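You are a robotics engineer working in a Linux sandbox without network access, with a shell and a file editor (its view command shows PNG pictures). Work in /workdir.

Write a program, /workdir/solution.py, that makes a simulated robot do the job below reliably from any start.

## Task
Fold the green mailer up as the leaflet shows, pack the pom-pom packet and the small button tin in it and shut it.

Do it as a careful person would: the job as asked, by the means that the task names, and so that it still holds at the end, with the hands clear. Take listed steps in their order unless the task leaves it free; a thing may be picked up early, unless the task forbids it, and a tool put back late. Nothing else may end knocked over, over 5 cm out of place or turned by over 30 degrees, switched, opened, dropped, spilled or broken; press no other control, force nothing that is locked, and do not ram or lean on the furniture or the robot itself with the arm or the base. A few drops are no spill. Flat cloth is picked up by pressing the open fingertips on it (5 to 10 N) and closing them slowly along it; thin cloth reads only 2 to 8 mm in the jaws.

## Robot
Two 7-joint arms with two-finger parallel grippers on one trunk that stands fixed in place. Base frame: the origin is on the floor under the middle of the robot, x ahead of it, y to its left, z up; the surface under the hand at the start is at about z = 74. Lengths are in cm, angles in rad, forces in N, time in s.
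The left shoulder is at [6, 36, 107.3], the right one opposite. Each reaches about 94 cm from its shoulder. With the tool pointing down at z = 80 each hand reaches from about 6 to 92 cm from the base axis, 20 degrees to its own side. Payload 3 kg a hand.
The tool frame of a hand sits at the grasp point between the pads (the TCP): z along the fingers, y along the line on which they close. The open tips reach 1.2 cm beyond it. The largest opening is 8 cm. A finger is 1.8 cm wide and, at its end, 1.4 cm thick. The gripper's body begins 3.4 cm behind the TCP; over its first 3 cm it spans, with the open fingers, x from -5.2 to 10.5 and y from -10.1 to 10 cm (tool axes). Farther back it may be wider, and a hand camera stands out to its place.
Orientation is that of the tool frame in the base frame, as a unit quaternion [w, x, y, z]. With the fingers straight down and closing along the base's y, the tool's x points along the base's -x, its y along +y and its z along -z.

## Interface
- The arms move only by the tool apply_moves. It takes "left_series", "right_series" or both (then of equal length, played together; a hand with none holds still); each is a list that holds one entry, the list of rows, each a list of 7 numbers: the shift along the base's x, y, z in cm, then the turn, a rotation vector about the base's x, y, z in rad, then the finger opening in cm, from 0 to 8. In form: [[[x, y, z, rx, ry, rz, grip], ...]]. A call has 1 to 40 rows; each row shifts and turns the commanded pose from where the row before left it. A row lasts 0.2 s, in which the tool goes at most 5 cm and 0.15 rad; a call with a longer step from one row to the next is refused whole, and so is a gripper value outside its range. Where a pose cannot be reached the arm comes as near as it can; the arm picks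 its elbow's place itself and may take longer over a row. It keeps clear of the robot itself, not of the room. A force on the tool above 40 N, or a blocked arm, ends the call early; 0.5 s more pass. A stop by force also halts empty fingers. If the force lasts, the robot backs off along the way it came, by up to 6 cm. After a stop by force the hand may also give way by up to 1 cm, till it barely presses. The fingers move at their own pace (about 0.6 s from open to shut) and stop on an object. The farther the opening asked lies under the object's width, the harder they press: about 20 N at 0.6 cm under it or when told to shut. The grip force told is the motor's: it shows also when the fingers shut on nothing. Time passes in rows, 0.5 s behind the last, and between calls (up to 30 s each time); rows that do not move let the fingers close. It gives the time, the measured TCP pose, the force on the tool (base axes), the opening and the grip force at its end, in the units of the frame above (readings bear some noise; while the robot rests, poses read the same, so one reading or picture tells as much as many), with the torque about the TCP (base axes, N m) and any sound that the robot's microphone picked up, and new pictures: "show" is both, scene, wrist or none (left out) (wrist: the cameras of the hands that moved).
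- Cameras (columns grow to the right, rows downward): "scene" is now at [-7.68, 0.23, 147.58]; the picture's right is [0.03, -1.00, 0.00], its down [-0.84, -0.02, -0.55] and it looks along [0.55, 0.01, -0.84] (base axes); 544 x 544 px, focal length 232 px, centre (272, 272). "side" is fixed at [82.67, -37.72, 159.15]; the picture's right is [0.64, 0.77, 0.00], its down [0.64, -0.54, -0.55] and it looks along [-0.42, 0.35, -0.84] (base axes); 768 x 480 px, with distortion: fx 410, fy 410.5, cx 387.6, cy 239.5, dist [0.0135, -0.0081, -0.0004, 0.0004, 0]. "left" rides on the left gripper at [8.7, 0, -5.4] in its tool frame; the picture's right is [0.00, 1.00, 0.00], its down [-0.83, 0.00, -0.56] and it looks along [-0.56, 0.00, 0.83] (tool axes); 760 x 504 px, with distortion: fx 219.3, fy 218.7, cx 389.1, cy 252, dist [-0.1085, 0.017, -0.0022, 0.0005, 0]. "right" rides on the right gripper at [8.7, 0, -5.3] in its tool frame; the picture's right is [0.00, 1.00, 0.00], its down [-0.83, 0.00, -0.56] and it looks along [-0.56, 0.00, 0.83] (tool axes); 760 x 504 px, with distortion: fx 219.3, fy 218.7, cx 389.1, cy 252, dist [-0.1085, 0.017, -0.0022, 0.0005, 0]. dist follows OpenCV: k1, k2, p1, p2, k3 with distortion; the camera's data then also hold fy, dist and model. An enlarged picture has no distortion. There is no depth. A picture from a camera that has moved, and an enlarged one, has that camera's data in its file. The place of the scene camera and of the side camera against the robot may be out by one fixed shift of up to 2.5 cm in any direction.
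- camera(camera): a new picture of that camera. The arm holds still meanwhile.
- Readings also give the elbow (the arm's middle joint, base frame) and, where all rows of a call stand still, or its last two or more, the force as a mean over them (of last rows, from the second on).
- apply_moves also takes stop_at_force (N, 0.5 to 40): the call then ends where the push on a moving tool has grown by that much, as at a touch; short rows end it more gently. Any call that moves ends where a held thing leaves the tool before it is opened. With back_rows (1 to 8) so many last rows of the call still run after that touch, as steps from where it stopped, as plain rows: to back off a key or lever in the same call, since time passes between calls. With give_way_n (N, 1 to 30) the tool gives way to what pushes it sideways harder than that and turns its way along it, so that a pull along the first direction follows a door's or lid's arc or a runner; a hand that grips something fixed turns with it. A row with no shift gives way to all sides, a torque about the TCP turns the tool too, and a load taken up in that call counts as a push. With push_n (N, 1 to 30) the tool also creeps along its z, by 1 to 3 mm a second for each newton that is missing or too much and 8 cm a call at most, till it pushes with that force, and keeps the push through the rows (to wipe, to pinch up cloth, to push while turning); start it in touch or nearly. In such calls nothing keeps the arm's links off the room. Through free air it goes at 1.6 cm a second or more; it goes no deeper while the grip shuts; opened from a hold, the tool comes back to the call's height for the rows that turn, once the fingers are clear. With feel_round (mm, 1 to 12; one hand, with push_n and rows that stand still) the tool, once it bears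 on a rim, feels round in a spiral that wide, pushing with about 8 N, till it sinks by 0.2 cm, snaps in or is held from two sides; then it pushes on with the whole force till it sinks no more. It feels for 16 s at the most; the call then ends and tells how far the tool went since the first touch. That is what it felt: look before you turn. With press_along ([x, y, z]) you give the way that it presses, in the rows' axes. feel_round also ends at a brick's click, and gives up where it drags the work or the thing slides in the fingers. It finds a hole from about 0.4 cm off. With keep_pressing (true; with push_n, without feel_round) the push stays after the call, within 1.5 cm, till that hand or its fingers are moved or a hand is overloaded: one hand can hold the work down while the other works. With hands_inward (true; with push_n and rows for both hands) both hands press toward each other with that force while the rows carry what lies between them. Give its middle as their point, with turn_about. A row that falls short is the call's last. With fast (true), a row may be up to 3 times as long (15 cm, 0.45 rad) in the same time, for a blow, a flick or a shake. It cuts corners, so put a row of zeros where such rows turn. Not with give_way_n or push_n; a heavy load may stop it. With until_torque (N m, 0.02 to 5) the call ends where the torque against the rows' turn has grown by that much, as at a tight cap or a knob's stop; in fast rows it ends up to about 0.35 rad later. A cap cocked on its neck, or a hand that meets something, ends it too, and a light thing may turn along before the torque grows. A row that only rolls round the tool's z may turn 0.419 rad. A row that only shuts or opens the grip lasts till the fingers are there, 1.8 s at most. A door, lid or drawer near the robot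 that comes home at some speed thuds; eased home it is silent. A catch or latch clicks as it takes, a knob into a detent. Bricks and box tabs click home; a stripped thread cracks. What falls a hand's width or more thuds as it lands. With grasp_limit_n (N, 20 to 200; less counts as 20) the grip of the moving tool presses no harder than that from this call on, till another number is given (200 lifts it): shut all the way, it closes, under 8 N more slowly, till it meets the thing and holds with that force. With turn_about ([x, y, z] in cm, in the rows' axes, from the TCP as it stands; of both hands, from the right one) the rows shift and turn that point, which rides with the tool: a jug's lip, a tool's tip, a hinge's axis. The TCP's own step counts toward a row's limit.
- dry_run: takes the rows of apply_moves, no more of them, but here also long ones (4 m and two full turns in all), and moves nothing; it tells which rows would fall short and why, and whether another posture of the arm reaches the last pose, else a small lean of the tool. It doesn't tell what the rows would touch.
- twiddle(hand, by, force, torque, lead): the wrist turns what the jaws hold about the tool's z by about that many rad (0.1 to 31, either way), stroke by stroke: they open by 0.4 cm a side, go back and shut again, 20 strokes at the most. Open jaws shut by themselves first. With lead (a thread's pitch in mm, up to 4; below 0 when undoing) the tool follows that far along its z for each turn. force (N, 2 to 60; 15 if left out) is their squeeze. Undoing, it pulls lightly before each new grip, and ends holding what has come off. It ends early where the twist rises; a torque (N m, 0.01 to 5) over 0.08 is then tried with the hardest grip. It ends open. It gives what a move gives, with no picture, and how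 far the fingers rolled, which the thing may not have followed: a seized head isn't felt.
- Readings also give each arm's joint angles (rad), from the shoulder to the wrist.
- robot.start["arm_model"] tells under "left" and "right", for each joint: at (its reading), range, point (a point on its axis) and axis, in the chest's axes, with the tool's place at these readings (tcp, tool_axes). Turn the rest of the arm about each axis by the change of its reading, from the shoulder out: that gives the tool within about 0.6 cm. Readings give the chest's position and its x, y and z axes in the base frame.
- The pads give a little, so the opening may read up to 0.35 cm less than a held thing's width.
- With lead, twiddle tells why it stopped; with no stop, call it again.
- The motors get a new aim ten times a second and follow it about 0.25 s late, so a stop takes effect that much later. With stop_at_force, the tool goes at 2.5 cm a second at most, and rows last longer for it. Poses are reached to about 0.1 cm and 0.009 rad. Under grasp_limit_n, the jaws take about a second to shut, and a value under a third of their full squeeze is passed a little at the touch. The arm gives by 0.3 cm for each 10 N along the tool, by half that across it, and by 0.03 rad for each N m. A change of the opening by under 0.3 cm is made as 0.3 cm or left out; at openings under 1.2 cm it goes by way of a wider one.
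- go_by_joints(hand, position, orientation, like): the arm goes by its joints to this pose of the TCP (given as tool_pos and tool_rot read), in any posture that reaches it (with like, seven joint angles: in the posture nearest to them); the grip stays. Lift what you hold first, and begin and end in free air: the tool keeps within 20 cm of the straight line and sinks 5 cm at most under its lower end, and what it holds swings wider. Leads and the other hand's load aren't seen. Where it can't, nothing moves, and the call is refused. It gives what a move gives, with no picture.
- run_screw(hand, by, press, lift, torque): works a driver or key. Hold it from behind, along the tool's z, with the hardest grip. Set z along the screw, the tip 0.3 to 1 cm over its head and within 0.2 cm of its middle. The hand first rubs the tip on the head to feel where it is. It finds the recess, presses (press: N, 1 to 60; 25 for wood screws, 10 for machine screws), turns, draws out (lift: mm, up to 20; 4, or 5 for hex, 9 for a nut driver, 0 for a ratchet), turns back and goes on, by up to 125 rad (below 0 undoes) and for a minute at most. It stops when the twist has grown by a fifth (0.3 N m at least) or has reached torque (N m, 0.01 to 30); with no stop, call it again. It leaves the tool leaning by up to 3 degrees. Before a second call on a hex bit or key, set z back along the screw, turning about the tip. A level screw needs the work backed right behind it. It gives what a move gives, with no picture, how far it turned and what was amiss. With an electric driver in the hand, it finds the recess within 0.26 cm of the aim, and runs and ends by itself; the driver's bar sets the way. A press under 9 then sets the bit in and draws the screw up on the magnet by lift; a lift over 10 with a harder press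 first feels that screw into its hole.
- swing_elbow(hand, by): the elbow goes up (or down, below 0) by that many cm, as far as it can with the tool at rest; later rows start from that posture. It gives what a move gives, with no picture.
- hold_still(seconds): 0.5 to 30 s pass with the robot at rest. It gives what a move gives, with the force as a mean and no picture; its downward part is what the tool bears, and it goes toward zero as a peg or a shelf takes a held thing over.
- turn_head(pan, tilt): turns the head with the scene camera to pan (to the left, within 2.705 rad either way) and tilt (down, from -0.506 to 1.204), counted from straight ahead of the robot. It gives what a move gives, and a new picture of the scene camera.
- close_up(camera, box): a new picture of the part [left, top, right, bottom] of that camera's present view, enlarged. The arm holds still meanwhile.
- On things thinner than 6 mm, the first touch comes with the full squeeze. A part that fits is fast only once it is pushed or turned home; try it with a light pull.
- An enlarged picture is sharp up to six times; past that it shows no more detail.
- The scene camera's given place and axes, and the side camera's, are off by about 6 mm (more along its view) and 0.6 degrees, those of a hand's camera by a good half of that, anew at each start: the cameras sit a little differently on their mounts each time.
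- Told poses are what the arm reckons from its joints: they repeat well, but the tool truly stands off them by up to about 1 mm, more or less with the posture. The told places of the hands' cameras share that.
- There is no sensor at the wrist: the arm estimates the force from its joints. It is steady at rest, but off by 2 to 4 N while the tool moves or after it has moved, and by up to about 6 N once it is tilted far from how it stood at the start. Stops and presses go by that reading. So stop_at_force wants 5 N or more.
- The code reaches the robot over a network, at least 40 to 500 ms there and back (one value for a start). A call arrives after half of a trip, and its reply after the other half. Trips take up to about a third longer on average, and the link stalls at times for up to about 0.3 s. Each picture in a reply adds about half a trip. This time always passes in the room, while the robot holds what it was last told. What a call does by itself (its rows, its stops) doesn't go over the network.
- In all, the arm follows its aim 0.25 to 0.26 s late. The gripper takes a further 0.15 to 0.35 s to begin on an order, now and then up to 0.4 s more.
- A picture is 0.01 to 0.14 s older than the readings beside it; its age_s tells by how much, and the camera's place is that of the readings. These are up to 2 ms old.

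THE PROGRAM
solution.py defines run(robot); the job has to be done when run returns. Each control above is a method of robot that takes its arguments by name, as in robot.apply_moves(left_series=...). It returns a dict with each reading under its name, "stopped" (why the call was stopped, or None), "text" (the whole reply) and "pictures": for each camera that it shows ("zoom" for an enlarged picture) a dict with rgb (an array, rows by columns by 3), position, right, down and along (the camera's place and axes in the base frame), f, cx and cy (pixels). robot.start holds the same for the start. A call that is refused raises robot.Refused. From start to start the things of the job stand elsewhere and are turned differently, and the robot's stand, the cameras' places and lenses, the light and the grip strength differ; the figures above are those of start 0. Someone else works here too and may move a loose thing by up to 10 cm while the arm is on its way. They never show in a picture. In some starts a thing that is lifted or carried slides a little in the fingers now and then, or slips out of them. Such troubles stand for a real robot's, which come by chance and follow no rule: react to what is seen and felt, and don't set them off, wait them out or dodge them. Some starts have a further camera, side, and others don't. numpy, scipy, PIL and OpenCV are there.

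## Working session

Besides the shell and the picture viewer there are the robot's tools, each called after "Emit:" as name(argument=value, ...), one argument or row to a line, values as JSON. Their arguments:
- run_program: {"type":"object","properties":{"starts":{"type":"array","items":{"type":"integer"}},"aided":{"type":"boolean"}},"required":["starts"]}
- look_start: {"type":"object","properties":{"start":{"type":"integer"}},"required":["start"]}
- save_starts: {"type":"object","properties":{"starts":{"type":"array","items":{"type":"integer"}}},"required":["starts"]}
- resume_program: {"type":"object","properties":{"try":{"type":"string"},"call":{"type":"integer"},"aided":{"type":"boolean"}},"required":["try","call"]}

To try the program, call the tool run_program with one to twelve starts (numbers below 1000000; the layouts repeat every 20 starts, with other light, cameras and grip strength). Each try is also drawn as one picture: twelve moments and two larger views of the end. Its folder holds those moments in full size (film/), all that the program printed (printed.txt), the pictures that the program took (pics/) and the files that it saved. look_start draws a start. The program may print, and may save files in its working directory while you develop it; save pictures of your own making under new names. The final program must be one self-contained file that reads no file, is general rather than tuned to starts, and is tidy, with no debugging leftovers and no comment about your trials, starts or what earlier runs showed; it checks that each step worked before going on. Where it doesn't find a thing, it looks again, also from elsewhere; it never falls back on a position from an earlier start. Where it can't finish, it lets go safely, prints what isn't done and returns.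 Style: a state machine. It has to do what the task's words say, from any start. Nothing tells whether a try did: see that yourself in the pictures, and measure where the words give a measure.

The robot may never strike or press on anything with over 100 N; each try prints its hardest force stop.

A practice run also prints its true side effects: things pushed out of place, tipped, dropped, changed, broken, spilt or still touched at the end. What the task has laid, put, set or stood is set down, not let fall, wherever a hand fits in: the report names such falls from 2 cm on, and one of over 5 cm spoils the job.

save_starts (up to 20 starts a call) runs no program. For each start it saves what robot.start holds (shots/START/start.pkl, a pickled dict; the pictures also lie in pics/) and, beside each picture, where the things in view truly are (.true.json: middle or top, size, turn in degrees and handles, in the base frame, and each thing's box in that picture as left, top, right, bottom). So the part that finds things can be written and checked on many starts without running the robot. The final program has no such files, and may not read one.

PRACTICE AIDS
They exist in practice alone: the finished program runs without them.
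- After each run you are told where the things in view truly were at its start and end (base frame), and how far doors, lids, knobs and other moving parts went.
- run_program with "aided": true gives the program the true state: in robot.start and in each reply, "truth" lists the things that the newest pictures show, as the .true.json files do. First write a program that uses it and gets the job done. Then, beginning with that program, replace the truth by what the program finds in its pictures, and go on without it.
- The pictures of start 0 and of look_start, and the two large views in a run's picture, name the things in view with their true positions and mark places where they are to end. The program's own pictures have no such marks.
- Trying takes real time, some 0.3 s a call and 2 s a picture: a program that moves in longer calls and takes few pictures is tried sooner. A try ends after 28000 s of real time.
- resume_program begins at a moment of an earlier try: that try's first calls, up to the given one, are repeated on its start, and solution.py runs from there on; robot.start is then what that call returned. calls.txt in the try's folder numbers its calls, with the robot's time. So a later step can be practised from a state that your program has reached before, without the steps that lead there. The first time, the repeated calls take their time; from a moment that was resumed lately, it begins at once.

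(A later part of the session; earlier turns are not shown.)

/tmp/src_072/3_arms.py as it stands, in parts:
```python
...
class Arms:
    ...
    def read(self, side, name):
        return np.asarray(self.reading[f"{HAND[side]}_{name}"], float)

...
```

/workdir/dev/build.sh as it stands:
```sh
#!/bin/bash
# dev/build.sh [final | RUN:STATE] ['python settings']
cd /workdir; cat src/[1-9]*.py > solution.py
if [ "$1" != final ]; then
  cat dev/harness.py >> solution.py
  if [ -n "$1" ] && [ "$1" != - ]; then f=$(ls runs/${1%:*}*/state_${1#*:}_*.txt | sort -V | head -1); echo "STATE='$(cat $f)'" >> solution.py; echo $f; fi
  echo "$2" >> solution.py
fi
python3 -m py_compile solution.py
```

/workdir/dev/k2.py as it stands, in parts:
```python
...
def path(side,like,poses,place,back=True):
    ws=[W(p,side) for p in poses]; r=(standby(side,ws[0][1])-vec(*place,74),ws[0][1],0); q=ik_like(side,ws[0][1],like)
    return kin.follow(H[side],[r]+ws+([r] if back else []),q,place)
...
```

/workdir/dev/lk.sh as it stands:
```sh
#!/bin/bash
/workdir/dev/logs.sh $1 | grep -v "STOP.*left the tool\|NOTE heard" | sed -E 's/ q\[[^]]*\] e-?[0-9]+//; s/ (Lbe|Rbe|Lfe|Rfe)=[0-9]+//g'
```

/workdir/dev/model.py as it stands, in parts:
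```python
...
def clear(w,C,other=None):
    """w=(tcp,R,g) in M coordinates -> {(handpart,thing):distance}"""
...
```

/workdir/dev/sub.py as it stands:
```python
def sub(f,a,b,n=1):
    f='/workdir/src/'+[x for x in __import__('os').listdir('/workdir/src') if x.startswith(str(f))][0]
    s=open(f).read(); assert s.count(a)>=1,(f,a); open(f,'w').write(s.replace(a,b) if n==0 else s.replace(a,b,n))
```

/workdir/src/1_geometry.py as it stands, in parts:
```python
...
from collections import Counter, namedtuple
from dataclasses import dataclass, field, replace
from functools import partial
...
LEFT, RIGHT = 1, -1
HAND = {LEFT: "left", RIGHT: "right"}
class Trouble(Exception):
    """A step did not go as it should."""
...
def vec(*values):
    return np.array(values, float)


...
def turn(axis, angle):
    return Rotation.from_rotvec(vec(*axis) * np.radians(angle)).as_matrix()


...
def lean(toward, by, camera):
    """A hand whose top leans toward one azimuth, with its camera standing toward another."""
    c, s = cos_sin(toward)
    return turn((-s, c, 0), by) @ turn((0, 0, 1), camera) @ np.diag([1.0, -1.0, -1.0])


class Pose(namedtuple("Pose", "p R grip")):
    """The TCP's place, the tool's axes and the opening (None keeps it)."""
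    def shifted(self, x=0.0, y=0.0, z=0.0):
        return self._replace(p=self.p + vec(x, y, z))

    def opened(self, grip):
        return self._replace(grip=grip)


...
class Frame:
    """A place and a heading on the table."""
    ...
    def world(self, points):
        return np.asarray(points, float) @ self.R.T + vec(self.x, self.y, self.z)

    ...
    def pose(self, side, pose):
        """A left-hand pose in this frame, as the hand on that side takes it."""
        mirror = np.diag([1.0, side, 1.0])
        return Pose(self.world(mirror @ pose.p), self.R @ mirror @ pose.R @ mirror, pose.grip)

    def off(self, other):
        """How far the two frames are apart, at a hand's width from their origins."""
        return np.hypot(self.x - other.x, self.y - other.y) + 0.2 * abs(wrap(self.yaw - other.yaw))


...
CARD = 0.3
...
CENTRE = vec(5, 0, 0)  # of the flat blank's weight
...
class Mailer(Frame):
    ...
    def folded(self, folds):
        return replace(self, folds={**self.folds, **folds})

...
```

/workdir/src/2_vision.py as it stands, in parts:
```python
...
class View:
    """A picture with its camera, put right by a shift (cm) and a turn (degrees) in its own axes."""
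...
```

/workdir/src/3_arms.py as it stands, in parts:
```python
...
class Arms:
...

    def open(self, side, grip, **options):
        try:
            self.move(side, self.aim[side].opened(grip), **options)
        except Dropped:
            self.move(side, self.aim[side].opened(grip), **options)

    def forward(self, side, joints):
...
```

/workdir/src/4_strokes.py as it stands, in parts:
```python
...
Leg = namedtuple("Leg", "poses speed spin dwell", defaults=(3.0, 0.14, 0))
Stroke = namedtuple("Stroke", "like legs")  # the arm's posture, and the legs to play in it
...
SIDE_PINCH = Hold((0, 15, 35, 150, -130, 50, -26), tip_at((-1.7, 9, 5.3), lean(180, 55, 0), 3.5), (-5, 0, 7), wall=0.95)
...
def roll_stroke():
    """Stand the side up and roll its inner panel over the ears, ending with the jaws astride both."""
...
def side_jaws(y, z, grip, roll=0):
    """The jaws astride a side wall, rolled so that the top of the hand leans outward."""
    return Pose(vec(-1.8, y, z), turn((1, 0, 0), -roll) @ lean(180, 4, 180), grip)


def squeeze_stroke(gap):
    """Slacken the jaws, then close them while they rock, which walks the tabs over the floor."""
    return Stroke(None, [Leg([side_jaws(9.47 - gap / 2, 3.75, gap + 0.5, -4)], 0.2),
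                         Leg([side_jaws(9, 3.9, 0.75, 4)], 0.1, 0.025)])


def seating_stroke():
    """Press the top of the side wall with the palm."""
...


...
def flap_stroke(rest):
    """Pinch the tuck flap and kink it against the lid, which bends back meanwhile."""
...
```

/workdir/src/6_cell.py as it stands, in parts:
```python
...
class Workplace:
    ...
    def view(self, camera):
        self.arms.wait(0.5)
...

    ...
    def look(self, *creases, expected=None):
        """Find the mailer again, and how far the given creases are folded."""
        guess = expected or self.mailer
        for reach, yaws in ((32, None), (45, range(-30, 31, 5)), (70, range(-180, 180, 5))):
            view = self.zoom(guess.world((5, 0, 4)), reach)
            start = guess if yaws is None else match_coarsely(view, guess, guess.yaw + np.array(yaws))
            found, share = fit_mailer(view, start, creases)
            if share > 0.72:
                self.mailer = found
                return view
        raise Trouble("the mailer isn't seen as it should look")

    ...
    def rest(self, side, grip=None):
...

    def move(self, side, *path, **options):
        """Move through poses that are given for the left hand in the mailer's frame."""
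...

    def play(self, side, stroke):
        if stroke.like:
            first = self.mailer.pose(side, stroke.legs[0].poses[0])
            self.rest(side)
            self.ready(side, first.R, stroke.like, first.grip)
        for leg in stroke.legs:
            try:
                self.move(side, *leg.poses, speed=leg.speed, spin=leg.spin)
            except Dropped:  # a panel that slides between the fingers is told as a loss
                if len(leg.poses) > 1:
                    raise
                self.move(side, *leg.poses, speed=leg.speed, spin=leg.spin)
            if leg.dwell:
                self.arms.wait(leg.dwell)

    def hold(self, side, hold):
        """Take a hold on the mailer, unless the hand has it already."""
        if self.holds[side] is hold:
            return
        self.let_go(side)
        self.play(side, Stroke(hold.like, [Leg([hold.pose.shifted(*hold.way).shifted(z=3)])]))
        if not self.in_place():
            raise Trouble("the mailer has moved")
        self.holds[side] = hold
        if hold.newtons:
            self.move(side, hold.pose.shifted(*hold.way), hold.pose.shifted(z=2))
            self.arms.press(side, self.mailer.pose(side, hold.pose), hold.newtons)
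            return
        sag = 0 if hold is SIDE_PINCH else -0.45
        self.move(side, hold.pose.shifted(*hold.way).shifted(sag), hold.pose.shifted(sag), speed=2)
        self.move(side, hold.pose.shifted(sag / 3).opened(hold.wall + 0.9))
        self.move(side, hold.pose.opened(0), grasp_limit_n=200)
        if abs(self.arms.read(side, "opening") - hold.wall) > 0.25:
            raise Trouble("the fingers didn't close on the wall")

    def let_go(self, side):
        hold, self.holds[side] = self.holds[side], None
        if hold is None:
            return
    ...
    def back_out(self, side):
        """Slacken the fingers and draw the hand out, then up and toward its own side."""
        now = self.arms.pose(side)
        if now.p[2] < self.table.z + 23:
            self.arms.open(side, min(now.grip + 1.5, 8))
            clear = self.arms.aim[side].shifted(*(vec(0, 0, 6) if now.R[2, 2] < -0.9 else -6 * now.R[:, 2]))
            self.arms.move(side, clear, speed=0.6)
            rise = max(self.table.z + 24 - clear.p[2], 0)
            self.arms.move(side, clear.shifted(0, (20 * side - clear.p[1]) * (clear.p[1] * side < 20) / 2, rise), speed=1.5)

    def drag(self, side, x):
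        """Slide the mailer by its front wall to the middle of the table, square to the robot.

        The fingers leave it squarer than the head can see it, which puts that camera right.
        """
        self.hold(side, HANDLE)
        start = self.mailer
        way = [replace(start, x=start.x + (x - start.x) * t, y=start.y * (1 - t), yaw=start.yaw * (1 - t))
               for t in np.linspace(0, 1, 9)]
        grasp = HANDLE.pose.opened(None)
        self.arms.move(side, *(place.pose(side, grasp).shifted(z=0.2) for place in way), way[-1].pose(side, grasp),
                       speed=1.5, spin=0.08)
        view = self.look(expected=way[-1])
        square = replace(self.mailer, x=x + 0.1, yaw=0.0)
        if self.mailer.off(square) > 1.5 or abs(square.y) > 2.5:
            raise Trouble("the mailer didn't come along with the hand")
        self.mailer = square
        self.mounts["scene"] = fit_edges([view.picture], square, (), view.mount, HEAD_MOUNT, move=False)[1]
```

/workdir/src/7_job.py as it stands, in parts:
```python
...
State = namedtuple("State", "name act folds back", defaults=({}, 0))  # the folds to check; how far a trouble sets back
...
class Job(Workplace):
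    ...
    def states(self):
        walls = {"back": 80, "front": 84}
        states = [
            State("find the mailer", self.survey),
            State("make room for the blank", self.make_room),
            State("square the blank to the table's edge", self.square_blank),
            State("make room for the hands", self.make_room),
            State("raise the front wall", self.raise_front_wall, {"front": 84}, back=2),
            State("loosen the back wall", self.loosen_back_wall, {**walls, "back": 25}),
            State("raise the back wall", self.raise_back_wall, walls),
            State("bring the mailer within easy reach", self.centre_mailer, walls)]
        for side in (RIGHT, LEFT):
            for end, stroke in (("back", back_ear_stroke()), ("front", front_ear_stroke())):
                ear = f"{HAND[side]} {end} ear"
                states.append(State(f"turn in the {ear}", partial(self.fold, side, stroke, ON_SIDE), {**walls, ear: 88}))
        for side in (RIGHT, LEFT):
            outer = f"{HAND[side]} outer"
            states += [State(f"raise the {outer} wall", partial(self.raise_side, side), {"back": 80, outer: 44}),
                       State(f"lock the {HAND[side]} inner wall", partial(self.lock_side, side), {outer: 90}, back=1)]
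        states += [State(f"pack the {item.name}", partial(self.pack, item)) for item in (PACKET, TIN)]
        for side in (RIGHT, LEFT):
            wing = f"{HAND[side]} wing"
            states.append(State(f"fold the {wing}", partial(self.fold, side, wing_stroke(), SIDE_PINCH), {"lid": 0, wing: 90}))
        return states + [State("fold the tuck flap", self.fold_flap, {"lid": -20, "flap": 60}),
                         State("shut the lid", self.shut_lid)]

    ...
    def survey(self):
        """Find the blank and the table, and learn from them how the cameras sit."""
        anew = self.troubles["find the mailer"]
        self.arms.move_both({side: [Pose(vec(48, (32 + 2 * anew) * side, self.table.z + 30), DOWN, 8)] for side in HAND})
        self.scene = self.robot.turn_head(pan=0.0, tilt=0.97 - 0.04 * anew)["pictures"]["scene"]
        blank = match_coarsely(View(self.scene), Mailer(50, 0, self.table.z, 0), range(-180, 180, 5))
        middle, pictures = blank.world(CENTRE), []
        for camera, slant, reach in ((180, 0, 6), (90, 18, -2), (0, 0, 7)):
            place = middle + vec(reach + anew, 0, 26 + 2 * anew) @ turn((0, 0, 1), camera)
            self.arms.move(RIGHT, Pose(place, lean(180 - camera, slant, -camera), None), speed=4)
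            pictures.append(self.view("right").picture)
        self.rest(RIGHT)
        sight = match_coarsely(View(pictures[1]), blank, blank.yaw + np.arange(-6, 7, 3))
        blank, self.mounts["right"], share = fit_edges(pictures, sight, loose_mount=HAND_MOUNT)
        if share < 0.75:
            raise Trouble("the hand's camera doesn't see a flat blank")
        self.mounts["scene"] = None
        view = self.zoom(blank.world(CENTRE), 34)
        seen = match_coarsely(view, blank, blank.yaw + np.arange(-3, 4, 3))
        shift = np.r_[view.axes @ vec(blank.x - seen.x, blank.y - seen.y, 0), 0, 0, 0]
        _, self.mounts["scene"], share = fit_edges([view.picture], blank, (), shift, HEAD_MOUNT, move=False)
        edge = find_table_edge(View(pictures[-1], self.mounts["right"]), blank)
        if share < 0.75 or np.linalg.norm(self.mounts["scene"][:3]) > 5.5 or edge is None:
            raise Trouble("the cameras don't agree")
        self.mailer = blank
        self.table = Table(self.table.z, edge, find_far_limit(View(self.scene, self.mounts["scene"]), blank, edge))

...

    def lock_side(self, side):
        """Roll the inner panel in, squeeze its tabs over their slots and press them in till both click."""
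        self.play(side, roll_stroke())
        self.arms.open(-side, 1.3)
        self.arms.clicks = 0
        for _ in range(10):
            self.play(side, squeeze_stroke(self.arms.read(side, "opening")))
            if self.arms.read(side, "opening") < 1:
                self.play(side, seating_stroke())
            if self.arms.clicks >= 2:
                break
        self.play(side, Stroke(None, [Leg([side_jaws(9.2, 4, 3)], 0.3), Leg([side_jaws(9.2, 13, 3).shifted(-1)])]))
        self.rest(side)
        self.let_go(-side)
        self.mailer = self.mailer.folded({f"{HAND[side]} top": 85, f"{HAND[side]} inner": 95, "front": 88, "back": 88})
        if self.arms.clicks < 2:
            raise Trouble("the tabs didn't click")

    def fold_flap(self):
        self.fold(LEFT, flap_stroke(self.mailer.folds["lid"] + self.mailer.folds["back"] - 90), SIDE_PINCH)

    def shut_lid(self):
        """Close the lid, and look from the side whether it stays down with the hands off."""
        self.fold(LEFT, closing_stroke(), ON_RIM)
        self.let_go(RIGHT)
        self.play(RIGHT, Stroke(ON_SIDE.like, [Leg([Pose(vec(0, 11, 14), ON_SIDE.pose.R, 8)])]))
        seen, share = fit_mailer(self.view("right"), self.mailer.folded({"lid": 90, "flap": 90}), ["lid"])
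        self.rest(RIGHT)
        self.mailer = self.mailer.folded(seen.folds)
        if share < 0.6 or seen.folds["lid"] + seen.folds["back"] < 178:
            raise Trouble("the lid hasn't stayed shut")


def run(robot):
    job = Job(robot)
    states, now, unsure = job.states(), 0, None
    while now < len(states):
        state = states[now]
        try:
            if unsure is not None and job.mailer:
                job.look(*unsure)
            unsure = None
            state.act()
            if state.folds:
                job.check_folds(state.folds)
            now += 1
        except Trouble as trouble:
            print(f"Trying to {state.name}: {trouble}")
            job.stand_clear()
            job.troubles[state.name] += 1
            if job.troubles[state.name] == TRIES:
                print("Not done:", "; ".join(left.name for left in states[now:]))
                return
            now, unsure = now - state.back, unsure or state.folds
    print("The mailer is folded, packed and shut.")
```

```bash
cd /workdir; cat > /tmp/e.py <<'E'
import sys; sys.path.insert(0,'/workdir/dev')
from sub import sub
sub(7,'seen.folds["back"] < 178','seen.folds["back"] < 173')
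sub(3,'''    def open(self, side, grip, **options):
        try:
            self.move(side, self.aim[side].opened(grip), **options)
        except Dropped:
            self.move(side, self.aim[side].opened(grip), **options)
''','''    def work_to(self, side, pose, **options):
        """Move on to a pose, though card that slides between the fingers is told as a loss."""
        for _ in range(8):
            with suppress(Dropped):
                return self.move(side, pose, **options)
        return self.move(side, pose, **options)

    def open(self, side, grip, **options):
        self.work_to(side, self.aim[side].opened(grip), **options)
''')
sub(1,'from dataclasses','from contextlib import suppress\nfrom dataclasses')
sub(6,'''            try:
                self.move(side, *leg.poses, speed=leg.speed, spin=leg.spin)
            except Dropped:  # a panel that slides between the fingers is told as a loss
                if len(leg.poses) > 1:
                    raise
                self.move(side, *leg.poses, speed=leg.speed, spin=leg.spin)
''','''            move = self.arms.move if len(leg.poses) > 1 else self.arms.work_to
            move(side, *(self.mailer.pose(side, pose) for pose in leg.poses), speed=leg.speed, spin=leg.spin)
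''')
sub(6,'''(70, range(-180, 180, 5))):''','''(60, range(-60, 61, 5))):''')
sub(6,'''            if share > 0.72:''','''            if share > 0.72 and found.off(guess) < 24:''')
sub(6,'''        view = self.look(expected=way[-1])''','''        view = self.look("back", "front", expected=way[-1])''')
sub(6,'''            self.arms.move(side, clear, speed=0.6)
            rise = max(self.table.z + 24 - clear.p[2], 0)
            self.arms.move(side, clear.shifted(0, (20 * side - clear.p[1]) * (clear.p[1] * side < 20) / 2, rise), speed=1.5)
''','''            self.arms.work_to(side, clear, speed=0.6)
        now = self.arms.aim[side]
        out, up = side * max(20 - side * now.p[1], 0), max(self.table.z + 24 - now.p[2], 0)
        self.arms.move(side, now.shifted(0, out / 2, up), now.shifted(0, out, up), speed=2)
''')
sub(6,'''        self.move(side, hold.pose.opened(0), grasp_limit_n=200)
        if abs(self.arms.read(side, "opening") - hold.wall) > 0.25:
            raise Trouble("the fingers didn't close on the wall")
''','''        self.move(side, hold.pose.opened(0), grasp_limit_n=200)
        self.check_pinch(side, hold.wall)

    def check_pinch(self, side, thickness):
        if abs(self.arms.read(side, "opening") - thickness) > 0.1 + 0.15 * thickness:
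            raise Trouble("the fingers haven't got the card")
''')
sub(7,'''        middle, pictures = blank.world(CENTRE), []
        for camera, slant, reach in ((180, 0, 6), (90, 18, -2), (0, 0, 7)):
            place = middle + vec(reach + anew, 0, 26 + 2 * anew) @ turn((0, 0, 1), camera)
            self.arms.move(RIGHT, Pose(place, lean(180 - camera, slant, -camera), None), speed=4)
            pictures.append(self.view("right").picture)
        self.rest(RIGHT)
''','''        middle, pictures = Frame(*blank.world(CENTRE), 0), []
        side = LEFT if middle.y > 0 else RIGHT
        for camera, slant, reach in ((180, 0, 6), (90, 18, -2), (0, 0, 7)):
            place = turn((0, 0, 1), camera) @ vec(reach - anew, 0, 26 + anew)
            self.arms.move(side, middle.pose(side, Pose(place, lean(camera - 180, slant, camera), None)), speed=4)
            pictures.append(self.view(HAND[side]).picture)
        self.rest(side)
''')
sub(7,'blank, self.mounts["right"], share =','blank, self.mounts[HAND[side]], share =')
sub(7,'View(pictures[-1], self.mounts["right"])','View(pictures[-1], self.mounts[HAND[side]])')
sub(7,'''partial(self.lock_side, side), {outer: 90}, back=1)]''','''partial(self.lock_side, side), back=1),
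                       State(f"let go of the {HAND[side]} wall", partial(self.leave_side, side), {outer: 90})]''')
s=open('/workdir/src/7_job.py').read()
a=s.index("    def lock_side"); b=s.index("    def shut_lid")
s=s[:a]+'''    def lock_side(self, side):
        """Roll the inner panel in, squeeze its tabs over their slots and press them in till both click."""
        self.play(side, roll_stroke())
        self.arms.open(-side, 1.3)
        self.arms.clicks = 0
        for _ in range(10):
            self.play(side, squeeze_stroke(self.arms.read(side, "opening")))
            if self.arms.read(side, "opening") < 1:
                self.play(side, seating_stroke())
            if self.arms.clicks >= 2:
                name = HAND[side]
                self.mailer = self.mailer.folded({f"{name} top": 85, f"{name} inner": 95, "front": 88, "back": 88})
                return
        raise Trouble("the tabs didn't click")

    def leave_side(self, side):
        if self.holds[-side]:
            self.play(side, Stroke(None, [Leg([side_jaws(9.2, 4, 3)], 0.3), Leg([side_jaws(9.2, 13, 3).shifted(-1)])]))
        self.rest(side)
        self.let_go(-side)

    def fold_flap(self):
        """The head sees the folded flap edge on, so the fingers tell whether it came along."""
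        like, legs = flap_stroke(self.mailer.folds["lid"] + self.mailer.folds["back"] - 90)
        self.hold(RIGHT, SIDE_PINCH)
        self.play(LEFT, Stroke(like, legs[:-2]))
        self.check_pinch(LEFT, CARD)
        self.play(LEFT, Stroke(None, legs[-2:]))
        self.rest(LEFT)
        self.mailer = self.mailer.folded({"flap": 60})

'''+s[b:]
s=s.replace('{"lid": -20, "flap": 60}),','{"lid": -20}),')
s=s.replace('''now, unsure = now - state.back, unsure or state.folds''','''now -= state.back
            unsure = {**states[now].folds, **state.folds}''')
open('/workdir/src/7_job.py','w').write(s)
E
python3 /tmp/e.py; grep -h "held: in box" runs/076*/log.txt | cut -c16-; dev/build.sh - ''
```

```text
 [-0.2  3.3] 2 [-0.35  3.01  1.2 ]
 [-0.33 -3.38] -66 [-0.26 -3.3   1.2 ]
 [-0.41  2.96] 2 [-0.85  2.91  1.2 ]
 None None [ 11.8  -34.49   0.9 ]
 [-0.56 -2.95] -89 [-0.51 -3.22  1.2 ]
 [-0.09  2.45] 3 [-0.18  2.91  1.2 ]
 [-0.48 -3.1 ] 89 [-0.49 -3.31  1.2 ]
 [0.15 2.38] 3 [0.61 2.88 1.2 ]
 [-0.55 -2.94] -87 [-0.55 -3.18  1.2 ]
 [-0.5   3.23] 2 [-0.36  2.84  1.2 ]
 [-0.18 -3.37] -68 [-0.05 -3.31  1.2 ]
 [-0.5   2.92] -1 [-0.47  2.93  1.2 ]
 [-0.38 -3.13] -70 [-0.12 -3.28  1.2 ]
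```

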